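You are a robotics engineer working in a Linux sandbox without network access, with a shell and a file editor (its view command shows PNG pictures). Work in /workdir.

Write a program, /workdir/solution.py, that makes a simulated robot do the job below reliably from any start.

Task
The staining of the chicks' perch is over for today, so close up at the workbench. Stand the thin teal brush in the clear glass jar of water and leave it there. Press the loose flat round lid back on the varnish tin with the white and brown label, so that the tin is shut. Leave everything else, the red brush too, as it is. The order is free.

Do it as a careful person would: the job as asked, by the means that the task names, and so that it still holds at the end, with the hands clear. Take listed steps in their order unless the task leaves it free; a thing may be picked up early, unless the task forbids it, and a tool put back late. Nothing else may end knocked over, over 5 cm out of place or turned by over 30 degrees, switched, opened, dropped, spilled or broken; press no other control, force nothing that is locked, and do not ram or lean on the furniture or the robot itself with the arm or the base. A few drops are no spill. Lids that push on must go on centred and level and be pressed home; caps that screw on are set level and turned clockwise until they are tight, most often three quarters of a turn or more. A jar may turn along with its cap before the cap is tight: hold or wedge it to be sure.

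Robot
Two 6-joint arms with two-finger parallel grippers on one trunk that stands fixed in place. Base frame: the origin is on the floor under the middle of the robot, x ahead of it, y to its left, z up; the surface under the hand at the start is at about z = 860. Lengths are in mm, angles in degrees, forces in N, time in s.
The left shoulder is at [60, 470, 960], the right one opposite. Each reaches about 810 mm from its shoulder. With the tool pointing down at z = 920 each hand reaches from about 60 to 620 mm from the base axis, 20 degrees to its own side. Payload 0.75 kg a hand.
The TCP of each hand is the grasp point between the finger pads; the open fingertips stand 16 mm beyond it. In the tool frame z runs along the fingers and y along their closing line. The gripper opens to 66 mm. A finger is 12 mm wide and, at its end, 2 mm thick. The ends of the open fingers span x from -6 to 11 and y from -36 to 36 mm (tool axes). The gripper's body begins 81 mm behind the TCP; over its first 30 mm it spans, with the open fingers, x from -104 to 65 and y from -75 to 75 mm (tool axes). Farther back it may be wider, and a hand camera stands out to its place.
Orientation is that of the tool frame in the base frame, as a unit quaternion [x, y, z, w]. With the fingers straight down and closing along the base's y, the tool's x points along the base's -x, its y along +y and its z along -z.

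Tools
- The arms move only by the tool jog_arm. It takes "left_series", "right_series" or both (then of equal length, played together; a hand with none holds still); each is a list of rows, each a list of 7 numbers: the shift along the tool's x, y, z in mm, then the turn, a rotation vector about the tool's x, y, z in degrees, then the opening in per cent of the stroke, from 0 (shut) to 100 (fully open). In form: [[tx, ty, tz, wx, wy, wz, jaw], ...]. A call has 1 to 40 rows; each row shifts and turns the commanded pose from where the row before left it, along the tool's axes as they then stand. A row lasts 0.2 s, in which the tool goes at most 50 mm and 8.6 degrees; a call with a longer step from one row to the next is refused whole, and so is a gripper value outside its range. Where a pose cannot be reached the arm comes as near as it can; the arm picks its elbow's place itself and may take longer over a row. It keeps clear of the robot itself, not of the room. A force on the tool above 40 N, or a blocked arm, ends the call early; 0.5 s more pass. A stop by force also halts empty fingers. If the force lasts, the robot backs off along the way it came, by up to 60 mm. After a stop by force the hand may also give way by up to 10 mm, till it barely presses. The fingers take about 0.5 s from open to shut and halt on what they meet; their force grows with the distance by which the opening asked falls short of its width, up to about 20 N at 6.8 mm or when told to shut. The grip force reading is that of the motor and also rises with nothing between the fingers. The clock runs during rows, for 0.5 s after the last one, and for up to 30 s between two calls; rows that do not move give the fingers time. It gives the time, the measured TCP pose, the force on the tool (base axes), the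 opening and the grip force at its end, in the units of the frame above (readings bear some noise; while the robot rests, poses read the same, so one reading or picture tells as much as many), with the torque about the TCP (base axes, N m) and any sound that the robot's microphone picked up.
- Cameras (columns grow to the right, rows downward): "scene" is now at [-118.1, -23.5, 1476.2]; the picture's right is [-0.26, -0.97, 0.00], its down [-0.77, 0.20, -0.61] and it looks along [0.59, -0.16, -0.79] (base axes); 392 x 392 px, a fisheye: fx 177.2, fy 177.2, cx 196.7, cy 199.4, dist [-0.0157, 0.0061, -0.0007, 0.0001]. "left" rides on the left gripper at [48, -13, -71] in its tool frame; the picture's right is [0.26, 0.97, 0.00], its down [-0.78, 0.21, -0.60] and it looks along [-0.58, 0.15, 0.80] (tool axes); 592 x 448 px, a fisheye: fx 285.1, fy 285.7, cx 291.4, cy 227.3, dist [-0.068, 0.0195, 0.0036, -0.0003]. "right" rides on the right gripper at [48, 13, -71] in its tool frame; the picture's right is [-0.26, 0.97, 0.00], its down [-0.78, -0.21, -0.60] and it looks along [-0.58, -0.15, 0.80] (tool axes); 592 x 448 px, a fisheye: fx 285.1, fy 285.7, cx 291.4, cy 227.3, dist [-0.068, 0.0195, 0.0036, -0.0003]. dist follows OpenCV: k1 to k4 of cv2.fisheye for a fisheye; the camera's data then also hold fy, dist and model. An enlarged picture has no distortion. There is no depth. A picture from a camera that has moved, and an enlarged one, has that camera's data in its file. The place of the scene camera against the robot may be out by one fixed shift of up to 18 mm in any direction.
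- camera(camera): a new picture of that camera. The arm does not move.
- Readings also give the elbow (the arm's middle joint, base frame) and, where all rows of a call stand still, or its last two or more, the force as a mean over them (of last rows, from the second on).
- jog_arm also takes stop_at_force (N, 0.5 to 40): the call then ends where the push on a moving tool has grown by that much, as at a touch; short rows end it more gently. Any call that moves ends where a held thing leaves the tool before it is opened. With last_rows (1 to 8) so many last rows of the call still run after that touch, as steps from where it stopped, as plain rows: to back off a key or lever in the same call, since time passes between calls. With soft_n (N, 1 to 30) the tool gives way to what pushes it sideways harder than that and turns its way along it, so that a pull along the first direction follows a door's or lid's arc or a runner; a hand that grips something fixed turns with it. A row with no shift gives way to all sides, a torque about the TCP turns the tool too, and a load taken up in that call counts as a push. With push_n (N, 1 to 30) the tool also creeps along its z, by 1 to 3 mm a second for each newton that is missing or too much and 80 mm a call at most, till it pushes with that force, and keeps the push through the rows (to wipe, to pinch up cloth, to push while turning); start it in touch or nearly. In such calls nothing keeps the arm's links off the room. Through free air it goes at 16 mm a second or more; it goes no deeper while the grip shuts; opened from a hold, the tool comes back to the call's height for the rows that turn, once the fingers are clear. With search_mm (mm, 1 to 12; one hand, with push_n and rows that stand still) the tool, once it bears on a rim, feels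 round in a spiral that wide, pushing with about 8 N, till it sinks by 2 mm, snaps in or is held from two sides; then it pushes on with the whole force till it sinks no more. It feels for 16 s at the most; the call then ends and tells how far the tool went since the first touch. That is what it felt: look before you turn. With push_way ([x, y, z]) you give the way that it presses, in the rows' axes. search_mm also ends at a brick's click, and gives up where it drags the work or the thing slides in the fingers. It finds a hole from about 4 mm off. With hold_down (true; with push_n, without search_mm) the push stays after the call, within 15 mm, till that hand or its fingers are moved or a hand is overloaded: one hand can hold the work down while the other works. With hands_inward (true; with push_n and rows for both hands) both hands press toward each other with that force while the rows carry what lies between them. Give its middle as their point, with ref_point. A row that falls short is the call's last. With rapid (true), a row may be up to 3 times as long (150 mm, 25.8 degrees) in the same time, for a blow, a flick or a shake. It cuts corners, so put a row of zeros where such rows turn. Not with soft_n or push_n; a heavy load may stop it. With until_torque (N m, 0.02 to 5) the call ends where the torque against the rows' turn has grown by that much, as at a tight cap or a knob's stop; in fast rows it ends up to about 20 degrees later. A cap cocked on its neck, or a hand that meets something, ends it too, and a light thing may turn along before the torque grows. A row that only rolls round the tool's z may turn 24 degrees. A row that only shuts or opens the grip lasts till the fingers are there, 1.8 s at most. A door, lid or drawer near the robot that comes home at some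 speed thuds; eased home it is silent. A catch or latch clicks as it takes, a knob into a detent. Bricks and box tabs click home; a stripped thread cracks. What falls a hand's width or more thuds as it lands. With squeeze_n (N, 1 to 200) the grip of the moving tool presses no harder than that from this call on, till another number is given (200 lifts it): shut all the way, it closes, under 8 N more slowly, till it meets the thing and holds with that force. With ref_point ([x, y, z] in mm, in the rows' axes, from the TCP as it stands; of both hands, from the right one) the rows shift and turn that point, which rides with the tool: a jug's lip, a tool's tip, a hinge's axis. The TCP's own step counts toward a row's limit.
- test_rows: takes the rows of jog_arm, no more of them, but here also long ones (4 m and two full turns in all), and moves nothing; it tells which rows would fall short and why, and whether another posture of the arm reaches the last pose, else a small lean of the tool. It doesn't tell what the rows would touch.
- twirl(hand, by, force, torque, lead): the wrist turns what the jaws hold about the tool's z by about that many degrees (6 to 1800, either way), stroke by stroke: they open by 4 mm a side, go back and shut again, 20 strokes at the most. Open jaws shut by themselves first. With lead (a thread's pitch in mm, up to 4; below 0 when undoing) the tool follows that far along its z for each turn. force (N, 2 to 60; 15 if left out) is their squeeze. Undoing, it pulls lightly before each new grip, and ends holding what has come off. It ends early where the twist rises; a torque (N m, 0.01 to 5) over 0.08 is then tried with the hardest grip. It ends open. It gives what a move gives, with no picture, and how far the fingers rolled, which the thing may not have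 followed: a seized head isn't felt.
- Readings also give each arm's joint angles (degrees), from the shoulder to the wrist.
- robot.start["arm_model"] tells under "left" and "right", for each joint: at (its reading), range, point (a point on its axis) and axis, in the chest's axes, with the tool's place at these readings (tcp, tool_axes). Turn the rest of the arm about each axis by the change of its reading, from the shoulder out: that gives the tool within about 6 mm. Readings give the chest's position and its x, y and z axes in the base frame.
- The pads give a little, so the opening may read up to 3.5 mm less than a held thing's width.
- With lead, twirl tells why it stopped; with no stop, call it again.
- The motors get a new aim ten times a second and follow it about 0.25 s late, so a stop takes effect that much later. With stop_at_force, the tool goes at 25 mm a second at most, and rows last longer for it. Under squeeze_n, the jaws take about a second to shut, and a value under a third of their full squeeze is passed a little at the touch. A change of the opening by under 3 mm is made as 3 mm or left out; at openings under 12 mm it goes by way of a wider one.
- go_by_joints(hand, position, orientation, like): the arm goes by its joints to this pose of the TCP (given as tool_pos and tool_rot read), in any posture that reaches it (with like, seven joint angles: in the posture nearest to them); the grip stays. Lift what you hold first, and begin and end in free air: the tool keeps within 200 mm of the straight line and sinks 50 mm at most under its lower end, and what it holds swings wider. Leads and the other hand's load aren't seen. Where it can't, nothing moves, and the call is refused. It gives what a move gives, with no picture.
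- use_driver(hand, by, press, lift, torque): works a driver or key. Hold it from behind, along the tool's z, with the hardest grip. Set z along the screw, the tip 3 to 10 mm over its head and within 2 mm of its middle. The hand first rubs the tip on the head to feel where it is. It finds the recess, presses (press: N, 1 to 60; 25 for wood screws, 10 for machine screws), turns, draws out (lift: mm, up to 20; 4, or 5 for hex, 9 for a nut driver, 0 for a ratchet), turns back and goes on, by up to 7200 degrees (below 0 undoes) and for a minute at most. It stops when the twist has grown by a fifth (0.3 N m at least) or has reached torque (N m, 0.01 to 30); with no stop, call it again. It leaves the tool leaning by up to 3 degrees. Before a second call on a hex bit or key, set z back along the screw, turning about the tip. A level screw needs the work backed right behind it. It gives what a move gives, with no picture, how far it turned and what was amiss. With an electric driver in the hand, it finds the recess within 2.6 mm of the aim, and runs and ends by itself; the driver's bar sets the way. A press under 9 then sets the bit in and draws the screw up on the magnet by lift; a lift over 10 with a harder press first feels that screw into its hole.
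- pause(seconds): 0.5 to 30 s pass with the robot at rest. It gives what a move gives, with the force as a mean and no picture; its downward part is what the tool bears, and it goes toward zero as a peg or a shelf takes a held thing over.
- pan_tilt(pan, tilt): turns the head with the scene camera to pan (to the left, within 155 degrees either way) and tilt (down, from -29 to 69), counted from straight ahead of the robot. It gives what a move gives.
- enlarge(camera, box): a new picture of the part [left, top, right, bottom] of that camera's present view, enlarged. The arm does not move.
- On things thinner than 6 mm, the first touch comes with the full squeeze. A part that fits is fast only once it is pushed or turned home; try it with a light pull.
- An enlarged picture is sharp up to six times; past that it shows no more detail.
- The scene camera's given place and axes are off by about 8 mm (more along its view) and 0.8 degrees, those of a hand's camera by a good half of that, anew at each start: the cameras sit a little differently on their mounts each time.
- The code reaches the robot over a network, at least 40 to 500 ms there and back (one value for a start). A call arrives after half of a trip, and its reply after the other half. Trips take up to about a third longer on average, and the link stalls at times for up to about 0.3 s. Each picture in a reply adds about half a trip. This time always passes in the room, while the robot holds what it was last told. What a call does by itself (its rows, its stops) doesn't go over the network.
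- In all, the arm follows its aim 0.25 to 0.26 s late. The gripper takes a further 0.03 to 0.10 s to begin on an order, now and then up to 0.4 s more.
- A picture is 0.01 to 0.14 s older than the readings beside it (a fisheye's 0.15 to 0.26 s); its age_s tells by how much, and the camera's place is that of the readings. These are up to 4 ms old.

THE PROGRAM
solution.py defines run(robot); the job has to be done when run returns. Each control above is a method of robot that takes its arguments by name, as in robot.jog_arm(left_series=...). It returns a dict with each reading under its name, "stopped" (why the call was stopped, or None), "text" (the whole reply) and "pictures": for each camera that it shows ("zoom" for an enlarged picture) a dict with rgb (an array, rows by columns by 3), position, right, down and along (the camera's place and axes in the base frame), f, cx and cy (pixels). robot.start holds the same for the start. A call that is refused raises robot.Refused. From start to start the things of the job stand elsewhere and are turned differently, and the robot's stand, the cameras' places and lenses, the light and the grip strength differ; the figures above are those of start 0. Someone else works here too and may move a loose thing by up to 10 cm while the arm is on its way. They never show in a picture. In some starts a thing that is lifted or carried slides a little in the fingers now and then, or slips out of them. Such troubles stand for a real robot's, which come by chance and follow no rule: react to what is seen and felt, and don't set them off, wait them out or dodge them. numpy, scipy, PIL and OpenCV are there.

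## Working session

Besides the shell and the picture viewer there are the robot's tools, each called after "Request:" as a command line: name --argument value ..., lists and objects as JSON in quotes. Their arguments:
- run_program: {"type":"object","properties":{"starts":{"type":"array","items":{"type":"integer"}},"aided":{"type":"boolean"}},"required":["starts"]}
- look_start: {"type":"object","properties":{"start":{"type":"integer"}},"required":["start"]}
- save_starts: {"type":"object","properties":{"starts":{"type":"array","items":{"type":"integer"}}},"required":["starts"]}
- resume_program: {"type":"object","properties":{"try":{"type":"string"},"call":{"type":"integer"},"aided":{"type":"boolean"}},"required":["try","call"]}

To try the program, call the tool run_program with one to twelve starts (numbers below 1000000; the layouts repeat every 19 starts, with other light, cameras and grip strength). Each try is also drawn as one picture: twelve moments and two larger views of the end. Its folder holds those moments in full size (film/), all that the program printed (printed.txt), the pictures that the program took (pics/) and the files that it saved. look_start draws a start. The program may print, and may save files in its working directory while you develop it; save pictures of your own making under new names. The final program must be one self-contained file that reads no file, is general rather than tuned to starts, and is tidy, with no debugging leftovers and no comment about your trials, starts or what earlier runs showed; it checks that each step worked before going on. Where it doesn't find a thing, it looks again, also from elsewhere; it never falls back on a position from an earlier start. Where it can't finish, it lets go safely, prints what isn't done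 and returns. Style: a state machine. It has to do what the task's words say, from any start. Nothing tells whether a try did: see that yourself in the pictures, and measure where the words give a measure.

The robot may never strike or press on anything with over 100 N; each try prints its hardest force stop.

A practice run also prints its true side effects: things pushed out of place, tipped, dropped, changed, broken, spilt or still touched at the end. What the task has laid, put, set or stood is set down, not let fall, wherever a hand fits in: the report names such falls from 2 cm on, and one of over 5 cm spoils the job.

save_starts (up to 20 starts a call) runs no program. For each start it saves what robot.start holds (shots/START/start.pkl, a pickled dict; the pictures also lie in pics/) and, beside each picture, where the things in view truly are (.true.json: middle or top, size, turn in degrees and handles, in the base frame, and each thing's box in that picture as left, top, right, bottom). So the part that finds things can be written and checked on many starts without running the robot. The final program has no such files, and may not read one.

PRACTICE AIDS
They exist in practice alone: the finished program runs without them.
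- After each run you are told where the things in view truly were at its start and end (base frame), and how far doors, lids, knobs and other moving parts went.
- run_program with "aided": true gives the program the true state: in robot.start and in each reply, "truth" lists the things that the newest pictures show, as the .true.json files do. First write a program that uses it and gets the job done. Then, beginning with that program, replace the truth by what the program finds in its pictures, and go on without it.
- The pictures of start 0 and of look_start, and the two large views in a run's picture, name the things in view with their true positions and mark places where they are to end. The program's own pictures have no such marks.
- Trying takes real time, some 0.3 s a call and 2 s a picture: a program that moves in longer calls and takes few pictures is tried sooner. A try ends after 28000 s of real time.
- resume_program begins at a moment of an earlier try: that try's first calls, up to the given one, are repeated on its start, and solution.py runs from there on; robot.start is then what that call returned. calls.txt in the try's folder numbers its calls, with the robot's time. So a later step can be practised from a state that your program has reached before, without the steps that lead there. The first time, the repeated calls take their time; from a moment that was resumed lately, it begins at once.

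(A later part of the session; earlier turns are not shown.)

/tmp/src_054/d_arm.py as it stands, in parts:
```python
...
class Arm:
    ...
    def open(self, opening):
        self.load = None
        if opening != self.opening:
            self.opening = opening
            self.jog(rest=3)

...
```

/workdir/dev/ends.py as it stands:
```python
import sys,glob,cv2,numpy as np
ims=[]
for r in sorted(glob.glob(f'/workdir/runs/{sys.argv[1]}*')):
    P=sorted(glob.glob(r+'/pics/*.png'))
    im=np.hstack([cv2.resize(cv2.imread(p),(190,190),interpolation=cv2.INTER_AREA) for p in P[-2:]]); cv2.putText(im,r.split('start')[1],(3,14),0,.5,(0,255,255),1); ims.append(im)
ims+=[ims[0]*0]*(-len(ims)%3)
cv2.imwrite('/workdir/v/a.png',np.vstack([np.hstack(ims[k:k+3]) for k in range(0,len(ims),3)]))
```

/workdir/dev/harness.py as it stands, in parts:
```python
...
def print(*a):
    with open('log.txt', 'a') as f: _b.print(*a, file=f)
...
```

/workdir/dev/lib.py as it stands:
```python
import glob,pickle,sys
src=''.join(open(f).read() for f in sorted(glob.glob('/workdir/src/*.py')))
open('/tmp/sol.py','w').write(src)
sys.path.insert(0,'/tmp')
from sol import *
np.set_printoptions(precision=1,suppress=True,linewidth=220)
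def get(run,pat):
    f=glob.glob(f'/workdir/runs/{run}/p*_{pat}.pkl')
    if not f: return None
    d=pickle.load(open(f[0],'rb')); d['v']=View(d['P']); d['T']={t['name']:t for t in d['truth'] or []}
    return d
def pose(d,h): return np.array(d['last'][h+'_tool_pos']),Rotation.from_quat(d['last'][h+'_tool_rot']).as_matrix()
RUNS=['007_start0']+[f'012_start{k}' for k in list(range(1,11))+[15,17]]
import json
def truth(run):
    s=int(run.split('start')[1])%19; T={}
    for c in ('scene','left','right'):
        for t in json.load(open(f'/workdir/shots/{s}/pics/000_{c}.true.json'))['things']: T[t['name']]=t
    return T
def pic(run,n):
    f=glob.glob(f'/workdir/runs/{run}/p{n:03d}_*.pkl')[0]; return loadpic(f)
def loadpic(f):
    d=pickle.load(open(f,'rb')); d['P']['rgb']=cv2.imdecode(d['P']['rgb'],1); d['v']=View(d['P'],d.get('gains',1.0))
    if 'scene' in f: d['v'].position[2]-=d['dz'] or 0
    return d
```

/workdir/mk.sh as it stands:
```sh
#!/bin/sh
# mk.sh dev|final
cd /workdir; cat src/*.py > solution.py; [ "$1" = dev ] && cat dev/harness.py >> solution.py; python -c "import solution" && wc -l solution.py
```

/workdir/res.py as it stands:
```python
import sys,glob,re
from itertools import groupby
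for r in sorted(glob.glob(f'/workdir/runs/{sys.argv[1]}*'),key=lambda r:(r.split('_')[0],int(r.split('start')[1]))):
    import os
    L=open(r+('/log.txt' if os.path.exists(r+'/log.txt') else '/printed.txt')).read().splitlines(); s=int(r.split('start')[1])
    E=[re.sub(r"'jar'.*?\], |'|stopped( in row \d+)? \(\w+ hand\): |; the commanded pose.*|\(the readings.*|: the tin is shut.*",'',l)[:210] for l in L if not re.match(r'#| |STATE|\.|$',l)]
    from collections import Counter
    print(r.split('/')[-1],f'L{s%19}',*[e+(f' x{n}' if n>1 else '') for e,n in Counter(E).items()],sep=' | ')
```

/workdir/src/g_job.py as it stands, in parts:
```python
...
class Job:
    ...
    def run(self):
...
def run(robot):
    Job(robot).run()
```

```bash
cd /workdir && cp solution.py dev/solution_055.txt && python dev/ends.py 055 && ls runs/055_start210; grep -c -i snap runs/055*/calls.txt; head -5 runs/055_start210/calls.txt; cat runs/055_start210/printed.txt
```

```text
calls.txt
film
film.png
pics
printed.txt
solution.py
runs/055_start200/calls.txt:0
runs/055_start201/calls.txt:0
runs/055_start202/calls.txt:0
runs/055_start203/calls.txt:0
runs/055_start204/calls.txt:0
runs/055_start205/calls.txt:0
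runs/055_start206/calls.txt:0
runs/055_start207/calls.txt:0
runs/055_start208/calls.txt:0
runs/055_start209/calls.txt:0
runs/055_start210/calls.txt:0
runs/055_start211/calls.txt:0
1 1.8 s go_by_joints
2 3.0 s jog_arm
3 3.2 s enlarge
4 4.7 s jog_arm
5 4.8 s enlarge
take_brush: the brush has been moved
Done: the tin is shut and the teal brush stands in the jar.
```

View /workdir/v/a.png

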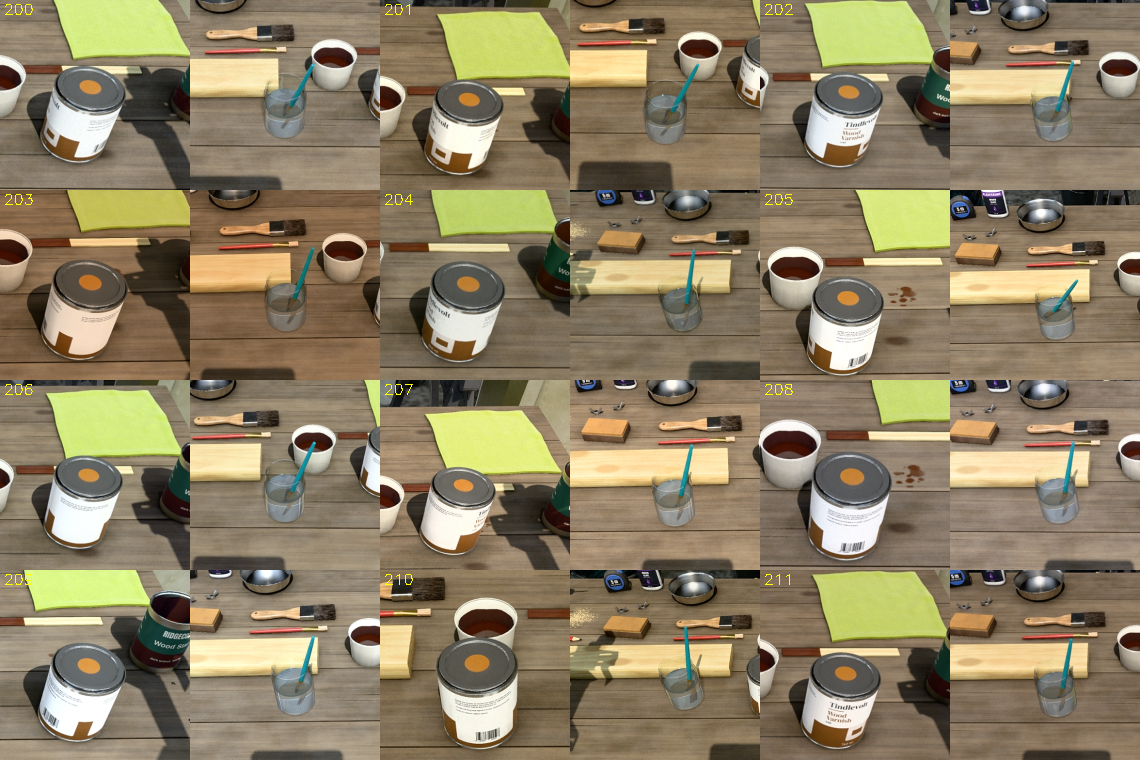

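View /workdir/runs/055_start210/film.png

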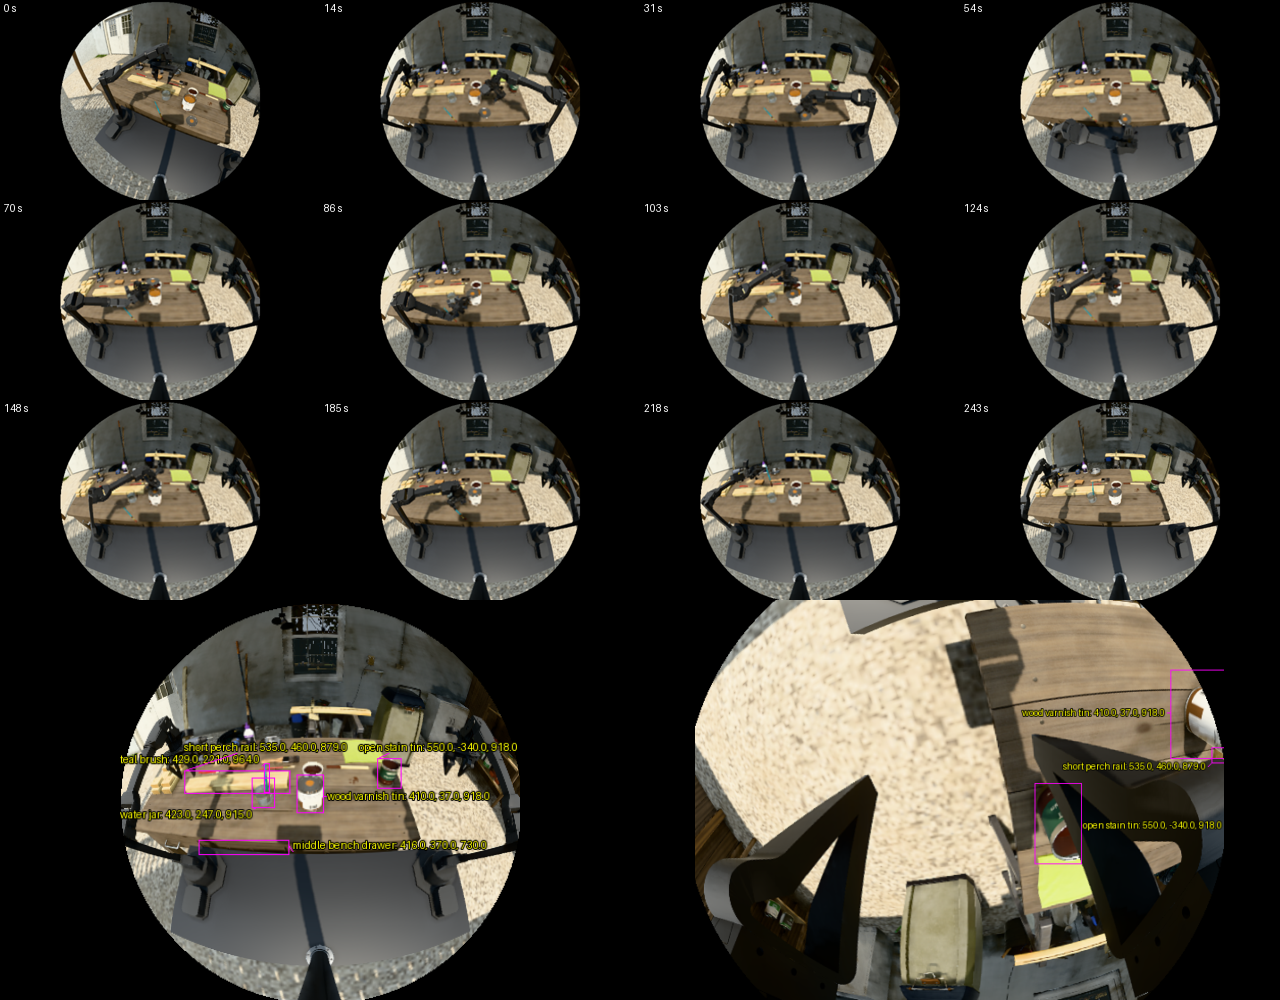

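Request:
run_program --starts '[212,213,214,215,216,217,218,229,236,248,255,267]'

```text
start 212: the program ran to its end; ended at 251 s after 179 calls; force stops 0; side effects: none; picture: runs/056_start212/film.png
truly, at the start (base frame, mm): teal brush middle [276.0, 167.0, 865.0], turned 94.0 degrees; water jar middle [414.0, 99.0, 915.0], turned -38.0 degrees; wood varnish tin middle [424.0, -155.0, 918.0], turned 174.0 degrees; lid middle [290.0, -90.0, 862.0], turned -90.0 degrees; stain cup middle [560.0, -20.0, 896.0], turned -90.0 degrees
truly, at the end (base frame, mm): teal brush middle [408.0, 74.0, 962.0], turned 84.0 degrees; water jar middle [414.0, 99.0, 915.0], turned -38.0 degrees; wood varnish tin middle [425.0, -155.0, 918.0], turned 174.0 degrees; open stain tin middle [550.0, -390.0, 918.0], turned -90.0 degrees; short perch rail middle [535.0, 410.0, 879.0], turned -89.0 degrees; lid middle [425.0, -155.0, 979.0], turned -67.0 degrees
truly, parts that move: right bench drawer slides from 0 (shut) to 330 (open) mm: 0 at the start, 0 to 0 on the way, 0 at the end; middle bench drawer slides from 0 (shut) to 330 (open) mm: 0 at the start, 0 to 0 on the way, 0 at the end
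Done: the tin is shut and the teal brush stands in the jar.

start 213: the program ran to its end; ended at 173 s after 175 calls; force stops 0; side effects: none; picture: runs/056_start213/film.png
truly, at the start (base frame, mm): teal brush middle [339.0, 216.0, 865.0], turned -169.0 degrees; water jar middle [408.0, 15.0, 915.0], turned 55.0 degrees; wood varnish tin middle [431.0, -200.0, 918.0], turned 11.0 degrees; lid middle [290.0, -140.0, 862.0], turned -90.0 degrees; short perch rail middle [535.0, 360.0, 879.0], turned -89.0 degrees; stain cup middle [560.0, -70.0, 896.0], turned -90.0 degrees; open stain tin middle [550.0, -440.0, 918.0], turned -90.0 degrees; right bench drawer middle [416.0, -190.0, 730.0], slid to 0.0 (shut 0.0, open 330.0)
truly, at the end (base frame, mm): teal brush middle [402.0, -11.0, 962.0], turned 80.0 degrees; water jar middle [408.0, 15.0, 915.0], turned 55.0 degrees; wood varnish tin middle [431.0, -200.0, 918.0], turned 11.0 degrees; lid middle [431.0, -200.0, 979.0], turned -71.0 degrees; open stain tin middle [550.0, -440.0, 918.0], turned -90.0 degrees; short perch rail middle [535.0, 360.0, 879.0], turned -89.0 degrees
truly, parts that move: right bench drawer slides from 0 (shut) to 330 (open) mm: 0 at the start, 0 to 0 on the way, 0 at the end; middle bench drawer slides from 0 (shut) to 330 (open) mm: 0 at the start, 0 to 0 on the way, 0 at the end
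Done: the tin is shut and the teal brush stands in the jar.

start 214: the program ran to its end; ended at 224 s after 200 calls; force stops 0; side effects: none; picture: runs/056_start214/film.png
truly, at the start (base frame, mm): teal brush middle [265.0, 128.0, 865.0], turned -112.0 degrees; water jar middle [410.0, 153.0, 915.0], turned 66.0 degrees; wood varnish tin middle [492.0, -177.0, 918.0], turned -78.0 degrees; lid middle [290.0, -90.0, 862.0], turned -90.0 degrees; stain cup middle [560.0, -20.0, 896.0], turned -90.0 degrees
truly, at the end (base frame, mm): teal brush middle [416.0, 137.0, 952.0], turned 101.0 degrees; water jar middle [410.0, 153.0, 915.0], turned 66.0 degrees; wood varnish tin middle [493.0, -177.0, 918.0], turned -78.0 degrees; open stain tin middle [550.0, -390.0, 918.0], turned -90.0 degrees; short perch rail middle [535.0, 410.0, 879.0], turned -89.0 degrees; lid middle [493.0, -177.0, 979.0], turned -69.0 degrees
truly, parts that move: right bench drawer slides from 0 (shut) to 330 (open) mm: 0 at the start, 0 to 0 on the way, 0 at the end; middle bench drawer slides from 0 (shut) to 330 (open) mm: 0 at the start, 0 to 0 on the way, 0 at the end
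Done: the tin is shut and the teal brush stands in the jar.

start 215: the program ran to its end; ended at 266 s after 174 calls; force stops 0; side effects: none; picture: runs/056_start215/film.png
truly, at the start (base frame, mm): teal brush middle [441.0, 191.0, 865.0], turned 93.0 degrees; water jar middle [371.0, 32.0, 915.0], turned -86.0 degrees; wood varnish tin middle [427.0, -181.0, 918.0], turned -106.0 degrees; lid middle [290.0, -90.0, 862.0], turned -90.0 degrees; stain cup middle [560.0, -20.0, 896.0], turned -90.0 degrees; open stain tin middle [550.0, -390.0, 918.0], turned -90.0 degrees; right bench drawer middle [416.0, -140.0, 730.0], slid to 0.0 (shut 0.0, open 330.0)
truly, at the end (base frame, mm): teal brush middle [356.0, 12.0, 960.0], turned 42.0 degrees; water jar middle [371.0, 32.0, 915.0], turned -86.0 degrees; wood varnish tin middle [428.0, -181.0, 918.0], turned -106.0 degrees; open stain tin middle [550.0, -390.0, 918.0], turned -90.0 degrees; lid middle [428.0, -181.0, 979.0], turned -71.0 degrees; short perch rail middle [535.0, 410.0, 879.0], turned -89.0 degrees
truly, parts that move: right bench drawer slides from 0 (shut) to 330 (open) mm: 0 at the start, 0 to 0 on the way, 0 at the end; middle bench drawer slides from 0 (shut) to 330 (open) mm: 0 at the start, 0 to 0 on the way, 0 at the end
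Done: the tin is shut and the teal brush stands in the jar.

start 216: the program ran to its end; ended at 390 s after 276 calls; force stops 0; side effects: none; picture: runs/056_start216/film.png
truly, at the start (base frame, mm): teal brush middle [286.0, 151.0, 865.0], turned -88.0 degrees; water jar middle [459.0, 30.0, 915.0], turned -149.0 degrees; wood varnish tin middle [478.0, -246.0, 918.0], turned -49.0 degrees; lid middle [340.0, -140.0, 862.0], turned -90.0 degrees; short perch rail middle [585.0, 360.0, 879.0], turned -89.0 degrees; stain cup middle [610.0, -70.0, 896.0], turned -90.0 degrees
truly, at the end (base frame, mm): teal brush middle [457.0, 3.0, 961.0], turned 56.0 degrees; water jar middle [459.0, 30.0, 915.0], turned -149.0 degrees; wood varnish tin middle [479.0, -246.0, 918.0], turned -49.0 degrees; lid middle [477.0, -244.0, 979.0], turned -69.0 degrees; open stain tin middle [600.0, -440.0, 918.0], turned -90.0 degrees; short perch rail middle [585.0, 360.0, 879.0], turned -89.0 degrees
truly, parts that move: right bench drawer slides from 0 (shut) to 330 (open) mm: 0 at the start, 0 to 0 on the way, 0 at the end; middle bench drawer slides from 0 (shut) to 330 (open) mm: 0 at the start, 0 to 0 on the way, 0 at the end
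centre_lid: the lid is not where it should be
centre_lid: the lid is not where it should be
centre_lid: the lid is not where it should be
centre_lid: the lid is not where it should be
centre_lid: the lid is not where it should be
Done: the tin is shut and the teal brush stands in the jar.

start 217: the program ran to its end; ended at 230 s after 212 calls; force stops 0; side effects: none; picture: runs/056_start217/film.png
truly, at the start (base frame, mm): teal brush middle [344.0, 323.0, 865.0], turned -15.0 degrees; water jar middle [399.0, 130.0, 915.0], turned -8.0 degrees; wood varnish tin middle [443.0, -14.0, 918.0], turned -177.0 degrees; lid middle [290.0, -40.0, 862.0], turned -90.0 degrees; open stain tin middle [550.0, -340.0, 918.0], turned -90.0 degrees; stain cup middle [560.0, 30.0, 896.0], turned -90.0 degrees
truly, at the end (base frame, mm): teal brush middle [399.0, 103.0, 963.0], turned 81.0 degrees; water jar middle [399.0, 130.0, 915.0], turned -8.0 degrees; wood varnish tin middle [444.0, -14.0, 918.0], turned -177.0 degrees; short perch rail middle [535.0, 460.0, 879.0], turned -89.0 degrees; open stain tin middle [550.0, -340.0, 918.0], turned -90.0 degrees; middle bench drawer middle [416.0, 370.0, 730.0], slid to 0.0 (shut 0.0, open 330.0)
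truly, parts that move: middle bench drawer slides from 0 (shut) to 330 (open) mm: 0 at the start, 0 to 0 on the way, 0 at the end; right bench drawer slides from 0 (shut) to 330 (open) mm: 0 at the start, 0 to 0 on the way, 0 at the end
stand_brush: go_by_joints was stopped: stopped (left hand): the held thing left the tool; the commanded pose is now the measured one
Done: the tin is shut and the teal brush stands in the jar.

start 218: the program ran to its end; ended at 254 s after 234 calls; force stops 0; side effects: none; picture: runs/056_start218/film.png
truly, at the start (base frame, mm): teal brush middle [386.0, 233.0, 865.0], turned 117.0 degrees; water jar middle [500.0, 150.0, 915.0], turned -90.0 degrees; wood varnish tin middle [465.0, -148.0, 918.0], turned -165.0 degrees; lid middle [340.0, -40.0, 862.0], turned -90.0 degrees; stain cup middle [610.0, 30.0, 896.0], turned -90.0 degrees
truly, at the end (base frame, mm): teal brush middle [499.0, 132.0, 952.0], turned 101.0 degrees; water jar middle [500.0, 150.0, 915.0], turned -90.0 degrees; wood varnish tin middle [466.0, -148.0, 918.0], turned -165.0 degrees; short perch rail middle [585.0, 460.0, 879.0], turned -89.0 degrees; lid middle [466.0, -148.0, 979.0], turned -69.0 degrees; open stain tin middle [600.0, -340.0, 918.0], turned -90.0 degrees
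truly, parts that move: right bench drawer slides from 0 (shut) to 330 (open) mm: 0 at the start, 0 to 0 on the way, 0 at the end; middle bench drawer slides from 0 (shut) to 330 (open) mm: 0 at the start, 0 to 0 on the way, 0 at the end
take_brush: the brush has been moved
take_brush: jog_arm was stopped: stopped in row 4 (left hand): the held thing left the tool; the commanded pose is now the measured one
Done: the tin is shut and the teal brush stands in the jar.

start 229: the program ran to its end; ended at 192 s after 197 calls; force stops 0; side effects: none; picture: runs/056_start229/film.png
truly, at the start (base frame, mm): teal brush middle [270.0, 246.0, 865.0], turned -134.0 degrees; water jar middle [423.0, 247.0, 915.0], turned 178.0 degrees; wood varnish tin middle [409.0, 37.0, 918.0], turned 165.0 degrees; open stain tin middle [550.0, -340.0, 918.0], turned -90.0 degrees; lid middle [290.0, -40.0, 862.0], turned -90.0 degrees
truly, at the end (base frame, mm): teal brush middle [420.0, 241.0, 964.0], turned -35.0 degrees; water jar middle [423.0, 247.0, 915.0], turned 178.0 degrees; wood varnish tin middle [411.0, 37.0, 918.0], turned 165.0 degrees; short perch rail middle [535.0, 460.0, 879.0], turned -89.0 degrees; open stain tin middle [550.0, -340.0, 918.0], turned -90.0 degrees; middle bench drawer middle [416.0, 370.0, 730.0], slid to 0.0 (shut 0.0, open 330.0)
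truly, parts that move: middle bench drawer slides from 0 (shut) to 330 (open) mm: 0 at the start, 0 to 0 on the way, 0 at the end; right bench drawer slides from 0 (shut) to 330 (open) mm: 0 at the start, 0 to 0 on the way, 0 at the end
Done: the tin is shut and the teal brush stands in the jar.

start 236: the program ran to its end; ended at 269 s after 199 calls; force stops 0; side effects: none; picture: runs/056_start236/film.png
truly, at the start (base frame, mm): teal brush middle [344.0, 323.0, 865.0], turned -15.0 degrees; water jar middle [399.0, 130.0, 915.0], turned -8.0 degrees; wood varnish tin middle [443.0, -14.0, 918.0], turned -177.0 degrees; lid middle [290.0, -40.0, 862.0], turned -90.0 degrees; open stain tin middle [550.0, -340.0, 918.0], turned -90.0 degrees; stain cup middle [560.0, 30.0, 896.0], turned -90.0 degrees
truly, at the end (base frame, mm): teal brush middle [406.0, 105.0, 962.0], turned 97.0 degrees; water jar middle [399.0, 130.0, 915.0], turned -8.0 degrees; wood varnish tin middle [444.0, -14.0, 918.0], turned -177.0 degrees; short perch rail middle [535.0, 460.0, 879.0], turned -89.0 degrees; open stain tin middle [550.0, -340.0, 918.0], turned -90.0 degrees; middle bench drawer middle [416.0, 370.0, 730.0], slid to 0.0 (shut 0.0, open 330.0)
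truly, parts that move: middle bench drawer slides from 0 (shut) to 330 (open) mm: 0 at the start, 0 to 0 on the way, 0 at the end; right bench drawer slides from 0 (shut) to 330 (open) mm: 0 at the start, 0 to 0 on the way, 0 at the end
take_brush: the brush has been moved
Done: the tin is shut and the teal brush stands in the jar.

start 248: the program ran to its end; ended at 153 s after 205 calls; force stops 0; side effects: none; picture: runs/056_start248/film.png
truly, at the start (base frame, mm): teal brush middle [270.0, 246.0, 865.0], turned -134.0 degrees; water jar middle [423.0, 247.0, 915.0], turned 178.0 degrees; wood varnish tin middle [409.0, 37.0, 918.0], turned 165.0 degrees; open stain tin middle [550.0, -340.0, 918.0], turned -90.0 degrees; lid middle [290.0, -40.0, 862.0], turned -90.0 degrees; stain cup middle [560.0, 30.0, 896.0], turned -90.0 degrees; short perch rail middle [535.0, 460.0, 879.0], turned -89.0 degrees
truly, at the end (base frame, mm): teal brush middle [340.0, 256.0, 865.0], turned -136.0 degrees; water jar middle [423.0, 247.0, 915.0], turned 178.0 degrees; wood varnish tin middle [410.0, 36.0, 918.0], turned 165.0 degrees; short perch rail middle [535.0, 460.0, 879.0], turned -89.0 degrees; open stain tin middle [550.0, -340.0, 918.0], turned -90.0 degrees; middle bench drawer middle [416.0, 370.0, 730.0], slid to 0.0 (shut 0.0, open 330.0)
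truly, parts that move: middle bench drawer slides from 0 (shut) to 330 (open) mm: 0 at the start, 0 to 0 on the way, 0 at the end; right bench drawer slides from 0 (shut) to 330 (open) mm: 0 at the start, 0 to 0 on the way, 0 at the end
take_brush: the brush has been moved
take_brush: there is no room or reach to take the brush
take_brush: there is no room or reach to take the brush
take_brush: there is no room or reach to take the brush
take_brush: there is no room or reach to take the brush
take_brush: there is no room or reach to take the brush
take_brush: there is no room or reach to take the brush
take_brush: there is no room or reach to take the brush
take_brush: there is no room or reach to take the brush
take_brush: tried too often
Not done: the teal brush does not stand in the jar.

start 255: the program ran to its end; ended at 186 s after 193 calls; force stops 0; side effects: none; picture: runs/056_start255/film.png
truly, at the start (base frame, mm): teal brush middle [344.0, 323.0, 865.0], turned -15.0 degrees; water jar middle [399.0, 130.0, 915.0], turned -8.0 degrees; wood varnish tin middle [443.0, -14.0, 918.0], turned -177.0 degrees; lid middle [290.0, -40.0, 862.0], turned -90.0 degrees; stain cup middle [560.0, 30.0, 896.0], turned -90.0 degrees; open stain tin middle [550.0, -340.0, 918.0], turned -90.0 degrees; right bench drawer middle [416.0, -90.0, 730.0], slid to 0.0 (shut 0.0, open 330.0)
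truly, at the end (base frame, mm): teal brush middle [388.0, 106.0, 962.0], turned 61.0 degrees; water jar middle [399.0, 130.0, 915.0], turned -8.0 degrees; wood varnish tin middle [443.0, -14.0, 918.0], turned -177.0 degrees; short perch rail middle [535.0, 460.0, 879.0], turned -89.0 degrees; open stain tin middle [550.0, -340.0, 918.0], turned -90.0 degrees; middle bench drawer middle [416.0, 370.0, 730.0], slid to 0.0 (shut 0.0, open 330.0)
truly, parts that move: right bench drawer slides from 0 (shut) to 330 (open) mm: 0 at the start, 0 to 0 on the way, 0 at the end; middle bench drawer slides from 0 (shut) to 330 (open) mm: 0 at the start, 0 to 0 on the way, 0 at the end
Done: the tin is shut and the teal brush stands in the jar.

start 267: the program ran to its end; ended at 227 s after 219 calls; force stops 0; side effects: none; picture: runs/056_start267/film.png
truly, at the start (base frame, mm): teal brush middle [270.0, 246.0, 865.0], turned -134.0 degrees; water jar middle [423.0, 247.0, 915.0], turned 178.0 degrees; wood varnish tin middle [409.0, 37.0, 918.0], turned 165.0 degrees; open stain tin middle [550.0, -340.0, 918.0], turned -90.0 degrees; lid middle [290.0, -40.0, 862.0], turned -90.0 degrees; stain cup middle [560.0, 30.0, 896.0], turned -90.0 degrees; short perch rail middle [535.0, 460.0, 879.0], turned -89.0 degrees
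truly, at the end (base frame, mm): teal brush middle [421.0, 244.0, 964.0], turned -45.0 degrees; water jar middle [423.0, 247.0, 915.0], turned 178.0 degrees; wood varnish tin middle [410.0, 37.0, 918.0], turned 165.0 degrees; short perch rail middle [535.0, 460.0, 879.0], turned -89.0 degrees; open stain tin middle [550.0, -340.0, 918.0], turned -90.0 degrees; middle bench drawer middle [416.0, 370.0, 730.0], slid to 0.0 (shut 0.0, open 330.0)
truly, parts that move: middle bench drawer slides from 0 (shut) to 330 (open) mm: 0 at the start, 0 to 0 on the way, 0 at the end; right bench drawer slides from 0 (shut) to 330 (open) mm: 0 at the start, 0 to 0 on the way, 0 at the end
take_brush: the brush has been moved
Done: the tin is shut and the teal brush stands in the jar.
```

```bash
cd /workdir
./mk.sh dev; cat dev/plans.py; cat show.py; cat dev/seat.py; ls dev
```

```text
1438 solution.py
import sys,time; sys.path.insert(0,'/workdir/dev')
from lib import *
Arm.joints=property(lambda s:np.array([0,0,90,0,70,0]))
class O: position=np.array([-110,0,1480.])
def mk(s):
    T=truth(f'start{s}'); arms=[Arm(None,'left'),Arm(None,'right')]; b=Bench(None,arms); b.overview=O
    br=T['teal brush']; b.things=dict(tin=np.array(T['wood varnish tin']['centre']),jar=np.array(T['water jar']['centre']),lid=np.array(T['lid']['centre']),brush=br['centre']+np.outer([-99.5,99.5],spokes(br['yaw'])))
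    return b
def d(p):
    z=p.poses[1].axes[:,2]; q=p.arm.joints_at(p.poses[1])
    return f'{p.arm.name[0]} az{heading(z):.0f} dip{-np.degrees(np.arcsin(np.clip(z[2],-1,1))):.0f} q{q[3:].round().astype(int).tolist()}'
import sol
_bp=sol.best_plan; CR=[0]
def bp(options,walls,openings,purpose):
    p=_bp(options,walls,openings,purpose); o=[o for o in options if o[1] is p.arm and o[2][1].axes is p.poses[1].axes][0]; CR[0]=(o[0],min(clearance(a,b,walls) for a,b in zip(o[2],openings))); return p
sol.best_plan=bp
def allplans(b,edge):
    o=[]
    def t(f):
        try: p=f(); o.append(d(p).replace(', ',',')+' c%.0f/%.0f'%CR[0]); return p
        except Setback as e: o.append('FAIL '+str(e)[29:])
    p=t(lambda:plan_grasp(b))
    if p:
        ax=p.poses[1].axes; way=unit(b['brush'][1]-b['brush'][0]); p.arm.load=np.array([3.5,0,11])+np.outer([-32,167],unit(way@ax*[1,0,1])); t(lambda:plan_standing(b,p.arm))
    g=b['lid'].copy(); g[0]=edge+19
    t(lambda:plan_slide_out(b,g)); b.things['lid']=g
    p=t(lambda:plan_pinch(b))
    if p:
        p.arm.load=np.array([[0,0,49.5]]); p=t(lambda:plan_laying(b,p.arm))
        if p: b.things['lid']=laying_place(b['tin'],p.poses[0].axes)-3*UP; p=t(lambda:plan_centring(b))
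        if p and distance(p.poses[1].position,p.poses[2].position)<22: b.things['lid']=b['lid']+p.poses[2].position-p.poses[1].position; t(lambda:plan_centring(b))
    return o
if __name__=='__main__':
    for s in range(19): b=mk(s); print(s,' | '.join(allplans(b,b['lid'][0]-80)))
"""show.py cols H run:n,n,n run:n ..."""
import sys,glob,pickle,cv2,numpy as np
cols,H=int(sys.argv[1]),int(sys.argv[2]); ims=[]
for a in sys.argv[3:]:
    r,ns=a.split(':')
    for n in ns.split(','):
        f=sorted(glob.glob(f'/workdir/runs/{r}/p{int(n):03d}_*.pkl'))[-1]; im=cv2.imdecode(pickle.load(open(f,'rb'))['P']['rgb'],1)[...,::-1]
        im=cv2.resize(im,(H,H),interpolation=cv2.INTER_AREA if H<len(im) else cv2.INTER_CUBIC); cv2.putText(im,f.split('/')[-2]+':'+n,(3,14),0,.45,(0,255,255),1); ims.append(im)
ims+=[ims[0]*0]*(-len(ims)%cols)
cv2.imwrite('/workdir/v/a.png',np.vstack([np.hstack(ims[k:k+cols]) for k in range(0,len(ims),cols)]))
import sys,re,ast,numpy as np,glob
for run in sys.argv[1:]:
    L=open(f'/workdir/runs/{run}/log.txt').read().splitlines(); on=False; T={}; tin=None; out=None
    for l in L:
        for k,v in re.findall(r'(tin|lid)=(\[.*?\])',l): T[k]=np.array(eval(v))
        if l.startswith('STATE'): on='press_lid' in l or 'centre' in l; p0=None
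        if not on: continue
        if 'PLAN' in l: print(l[20:])
        m=re.match(r'#(\d+) t\S+ . jog<press<\w+ (\S+) (\[.*?\]) F (\[.*?\])',l)
        if m:
            p=np.array(eval(m[3])); p0=p if p0 is None else p0
            out=f"#{m[1]} f{float(m[2]):.0f} d{(p-p0).round(1).tolist()} F{np.round(eval(m[4])).astype(int).tolist()} true{(T['lid'][:2]-T['tin'][:2]).tolist()} tin{T['tin'][:2].tolist()} y{T['lid'][3]}"+(' SNAP' if 'snap' in l else '')
        if 'find_tin [' in l: tin=np.array(eval(l[l.index('['):]))
        if 'find_dab [' in l and out:
            d=np.array(eval(l[l.index('['):]))[:3]; c=np.array([-110,0,1480]); d=c+(d-c)*(979-c[2])/(d[2]-c[2]); print(out.replace(', ',','),'see',(d-tin)[:2].round(1)); out=None
base.py
camerr.pkl
cast.py
dabs.py
drop.py
e1.py
e2.py
e3.py
e4.py
e5.py
e6.py
e7.py
edges.py
edges2.py
eff.py
ends.py
exp_drag.py
exp_drag2.py
exp_drag3.py
falsefits.py
fing.py
floor.py
gt.py
harness.py
held.py
lib.py
miss.py
plans.py
plans2.py
seat.py
solution_044.txt
solution_055.txt
tau.py
tilt.py
tin_eval.py
tiperr.py
tm.py
x1.py
x2.py
x3.py
x4.py
x5.py
x6.py
```

Request:
run_program --starts '[216]' --aided true

```text
start 216: the program ran to its end; ended at 305 s after 210 calls; force stops 0; side effects: none; picture: runs/057_start216/film.png
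truly, at the start (base frame, mm): teal brush middle [286.0, 151.0, 865.0], turned -88.0 degrees; water jar middle [459.0, 30.0, 915.0], turned -149.0 degrees; wood varnish tin middle [478.0, -246.0, 918.0], turned -49.0 degrees; lid middle [340.0, -140.0, 862.0], turned -90.0 degrees; short perch rail middle [585.0, 360.0, 879.0], turned -89.0 degrees; stain cup middle [610.0, -70.0, 896.0], turned -90.0 degrees
truly, at the end (base frame, mm): teal brush middle [451.0, 12.0, 955.0], turned 52.0 degrees; water jar middle [459.0, 30.0, 915.0], turned -149.0 degrees; wood varnish tin middle [479.0, -246.0, 918.0], turned -49.0 degrees; lid middle [479.0, -246.0, 979.0], turned -69.0 degrees; open stain tin middle [600.0, -440.0, 918.0], turned -90.0 degrees; short perch rail middle [585.0, 360.0, 879.0], turned -89.0 degrees
truly, parts that move: right bench drawer slides from 0 (shut) to 330 (open) mm: 0 at the start, 0 to 0 on the way, 0 at the end; middle bench drawer slides from 0 (shut) to 330 (open) mm: 0 at the start, 0 to 0 on the way, 0 at the end
```

```bash
cd /workdir && python res.py 057; ls runs/056_start216/pics | tr '\n' ' ' | sed 's/_zoom//g' | cut -c1-1500; echo; awk '{printf "%s:%s ", $1, substr($4,1,2)}' runs/056_start216/calls.txt | cut -c400-1700; cat tile.py; cat dev/dabs.py; cat dev/lib.py
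```

```text
057_start216 | L7 | take_brush: the brush has been moved | Done | END {survey: 4, centre_lid: 2, take_brush: 2} {br: [451, 12, 955, 52, 69, 864], tin: [479, -246, 918, -49, 0], lid: [479, -246, 979, -69, 0, 978]}
000_left.json 000_left.png 000_right.json 000_right.png 000_scene.json 000_scene.png 002.json 002.png 006.json 006.png 009_scene.json 009_scene.png 010.json 010.png 011.json 011.png 012.json 012.png 013.json 013.png 014.json 014.png 015.json 015.png 017.json 017.png 018.json 018.png 019.json 019.png 020.json 020.png 021.json 021.png 022.json 022.png 024.json 024.png 025.json 025.png 026.json 026.png 031.json 031.png 032.json 032.png 033.json 033.png 034.json 034.png 035.json 035.png 037.json 037.png 038.json 038.png 042.json 042.png 045.json 045.png 048.json 048.png 050.json 050.png 053.json 053.png 055.json 055.png 058.json 058.png 068.json 068.png 069.json 069.png 073.json 073.png 085.json 085.png 086.json 086.png 088.json 088.png 092.json 092.png 094.json 094.png 098.json 098.png 099.json 099.png 107.json 107.png 108.json 108.png 109.json 109.png 110.json 110.png 114.json 114.png 116.json 116.png 119.json 119.png 120.json 120.png 123.json 123.png 126.json 126.png 132.json 132.png 133.json 133.png 134.json 134.png 135.json 135.png 136.json 136.png 139.json 139.png 140.json 140.png 142.json 142.png 143.json 143.png 146.json 146.png 150.json 150.png 152.json 152.png 157.json 157.png 158.json 158.png 159.json 159.png 160.json 160.png 161.json 161.png 164.json 164.png 165.json 165.png 166.json 166.png 167.json 167.png 171.json 171.png 174.json 174.png 177.json 177.png 181.json 181.png 182.json 182.png 183.json 183.png 184.json 184.png 185.json 185.png 189.json 189.png 190.json 

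69:go 70:en 71:en 72:jo 73:en 74:jo 75:jo 76:en 77:jo 78:en 79:jo 80:jo 81:en 82:en 83:jo 84:go 85:go 86:go 87:jo 88:en 89:en 90:en 91:en 92:jo 93:jo 94:en 95:jo 96:en 97:jo 98:en 99:en 100:jo 101:jo 102:en 103:jo 104:en 105:jo 106:go 107:go 108:jo 109:en 110:en 111:en 112:en 113:en 114:go 115:jo 116:en 117:en 118:en 119:en 120:jo 121:jo 122:en 123:jo 124:jo 125:en 126:jo 127:en 128:jo 129:go 130:jo 131:en 132:en 133:en 134:en 135:en 136:go 137:jo 138:en 139:en 140:en 141:en 142:jo 143:jo 144:en 145:jo 146:jo 147:en 148:jo 149:en 150:jo 151:go 152:jo 153:en 154:en 155:en 156:en 157:en 158:go 159:jo 160:en 161:en 162:en 163:en 164:jo 165:en 166:jo 167:jo 168:jo 169:en 170:jo 171:en 172:jo 173:go 174:jo 175:en 176:en 177:en 178:en 179:en 180:go 181:jo 182:en 183:en 184:en 185:en 186:jo 187:jo 188:en 189:jo 190:jo 191:en 192:jo 193:en 194:en 195:jo 196:jo 197:en 198:jo 199:en 200:jo 201:en 202:jo 203:go 204:go 205:jo 206:en 207:en 208:en 209:en 210:en 211:go 212:jo 213:en 214:en 215:en 216:en 217:jo 218:jo 219:en 220:jo 221:jo 222:jo 223:jo 224:go 225:go 226:go 227:jo 228:en 229:en 230:en 231:en 232:en 233:en 234:go 235:go 236:jo 237:en 238:en 239:en 240:en 241:jo 242:jo 243:en 244:jo 245:jo 246:jo 247:jo 248:jo 249:jo 250:jo 251:go 252:go 253:go 254:go 255:jo 256:en 257:en 258:en 25
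import sys,cv2,numpy as np,pickle,os
out=sys.argv[1]; cols=int(sys.argv[2]); H=int(sys.argv[3]); ims=[]
for f in sys.argv[4:]:
    im=pickle.load(open(f,'rb'))['P']['rgb'][:,:,::-1] if f.endswith('pkl') else cv2.imread(f)
    s=H/im.shape[0]; im=cv2.resize(im,None,fx=s,fy=s,interpolation=cv2.INTER_AREA if s<1 else cv2.INTER_CUBIC)
    cv2.putText(im,os.path.basename(f)[:-4],(3,14),0,.45,(0,255,255),1); ims.append(im)
W=max(i.shape[1] for i in ims); R=-(-len(ims)//cols)
o=np.zeros((R*H,cols*W,3),np.uint8)
for k,i in enumerate(ims): o[k//cols*H:k//cols*H+i.shape[0],k%cols*W:k%cols*W+i.shape[1]]=i[:H]
cv2.imwrite(out,o)
"""dabs.py RUNGLOB : evaluates find_lid on all saved scene pics; shows false ones"""
import sys; sys.path.insert(0,'/workdir/dev')
from lib import *
from multiprocessing import Pool
def one(f):
    d=loadpic(f); v=d['v']; t=d['T'].get('lid')
    if not t: return None
    r=find_dab(v,BENCH+58,98); px=v.project(t[:3]); inside=np.all(px>40) and np.all(px<v.size-40)
    if r is None: return ('miss' if inside else 'none',f,px,t)
    return ('ok' if distance(r.position,np.array(t[:3]))<45 else 'false',f,v.project(r.position),t)
if __name__=='__main__':
    fs=sorted(f for g in sys.argv[2:] for f in glob.glob(f'/workdir/runs/{g}/p*_scene.pkl'))
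    R=[r for r in Pool(8).map(one,fs) if r]; print(Counter(r[0] for r in R)); ims=[]
    B=[r for r in R if r[0]==sys.argv[1]]
    for k,f,px,t in B[::max(1,len(B)//16)][:16]:
        im=loadpic(f)['P']['rgb'][...,::-1].copy(); im=cv2.resize(cv2.getRectSubPix(im,(260,260),tuple(map(float,px))),(150,150)); cv2.putText(im,f[14:-10],(2,12),0,.4,(0,255,255)); ims.append(im)
    if ims: ims+=[ims[0]*0]*(-len(ims)%8); cv2.imwrite('/workdir/v/a.png',np.vstack([np.hstack(ims[k:k+8]) for k in range(0,len(ims),8)]))
import glob,pickle,sys
src=''.join(open(f).read() for f in sorted(glob.glob('/workdir/src/*.py')))
open('/tmp/sol.py','w').write(src)
sys.path.insert(0,'/tmp')
from sol import *
np.set_printoptions(precision=1,suppress=True,linewidth=220)
def get(run,pat):
    f=glob.glob(f'/workdir/runs/{run}/p*_{pat}.pkl')
    if not f: return None
    d=pickle.load(open(f[0],'rb')); d['v']=View(d['P']); d['T']={t['name']:t for t in d['truth'] or []}
    return d
def pose(d,h): return np.array(d['last'][h+'_tool_pos']),Rotation.from_quat(d['last'][h+'_tool_rot']).as_matrix()
RUNS=['007_start0']+[f'012_start{k}' for k in list(range(1,11))+[15,17]]
import json
def truth(run):
    s=int(run.split('start')[1])%19; T={}
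    for c in ('scene','left','right'):
        for t in json.load(open(f'/workdir/shots/{s}/pics/000_{c}.true.json'))['things']: T[t['name']]=t
    return T
def pic(run,n):
    f=glob.glob(f'/workdir/runs/{run}/p{n:03d}_*.pkl')[0]; return loadpic(f)
def loadpic(f):
    d=pickle.load(open(f,'rb')); d['P']['rgb']=cv2.imdecode(d['P']['rgb'],1); d['v']=View(d['P'],d.get('gains',1.0))
    if 'scene' in f: d['v'].position[2]-=d['dz'] or 0
    return d
```

```bash
cd /workdir && python - <<'E'
import glob,subprocess
calls=[l.split() for l in open('runs/056_start216/calls.txt')]
en=[int(c[0]) for c in calls if c[3]=='enlarge']
P=sorted(glob.glob('runs/056_start216/pics/*_zoom.png')); print(len(en),len(P))
m=dict(zip(en,P)); sel=[m[k] for k in (99,102,104,125,127,149,171,193,199,201,208,231)]
print(sel)
subprocess.run(['python','tile.py','v/a.png','4','300']+sel)
E
cat runs/056_start216/pics/126_zoom.json
```

```text
133 133
['runs/056_start216/pics/120_zoom.png', 'runs/056_start216/pics/123_zoom.png', 'runs/056_start216/pics/126_zoom.png', 'runs/056_start216/pics/150_zoom.png', 'runs/056_start216/pics/152_zoom.png', 'runs/056_start216/pics/177_zoom.png', 'runs/056_start216/pics/201_zoom.png', 'runs/056_start216/pics/225_zoom.png', 'runs/056_start216/pics/232_zoom.png', 'runs/056_start216/pics/234_zoom.png', 'runs/056_start216/pics/241_zoom.png', 'runs/056_start216/pics/266_zoom.png']
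{"position": [-112.4, 0.1, 1480.1], "right": [0.0, -1.0, 0.0001], "down": [-0.7664, -0.0001, -0.6424], "along": [0.6424, -0.0001, -0.7664], "f": 996.5, "cx": -120.4, "cy": 344.0, "age_s": 0.216}
```

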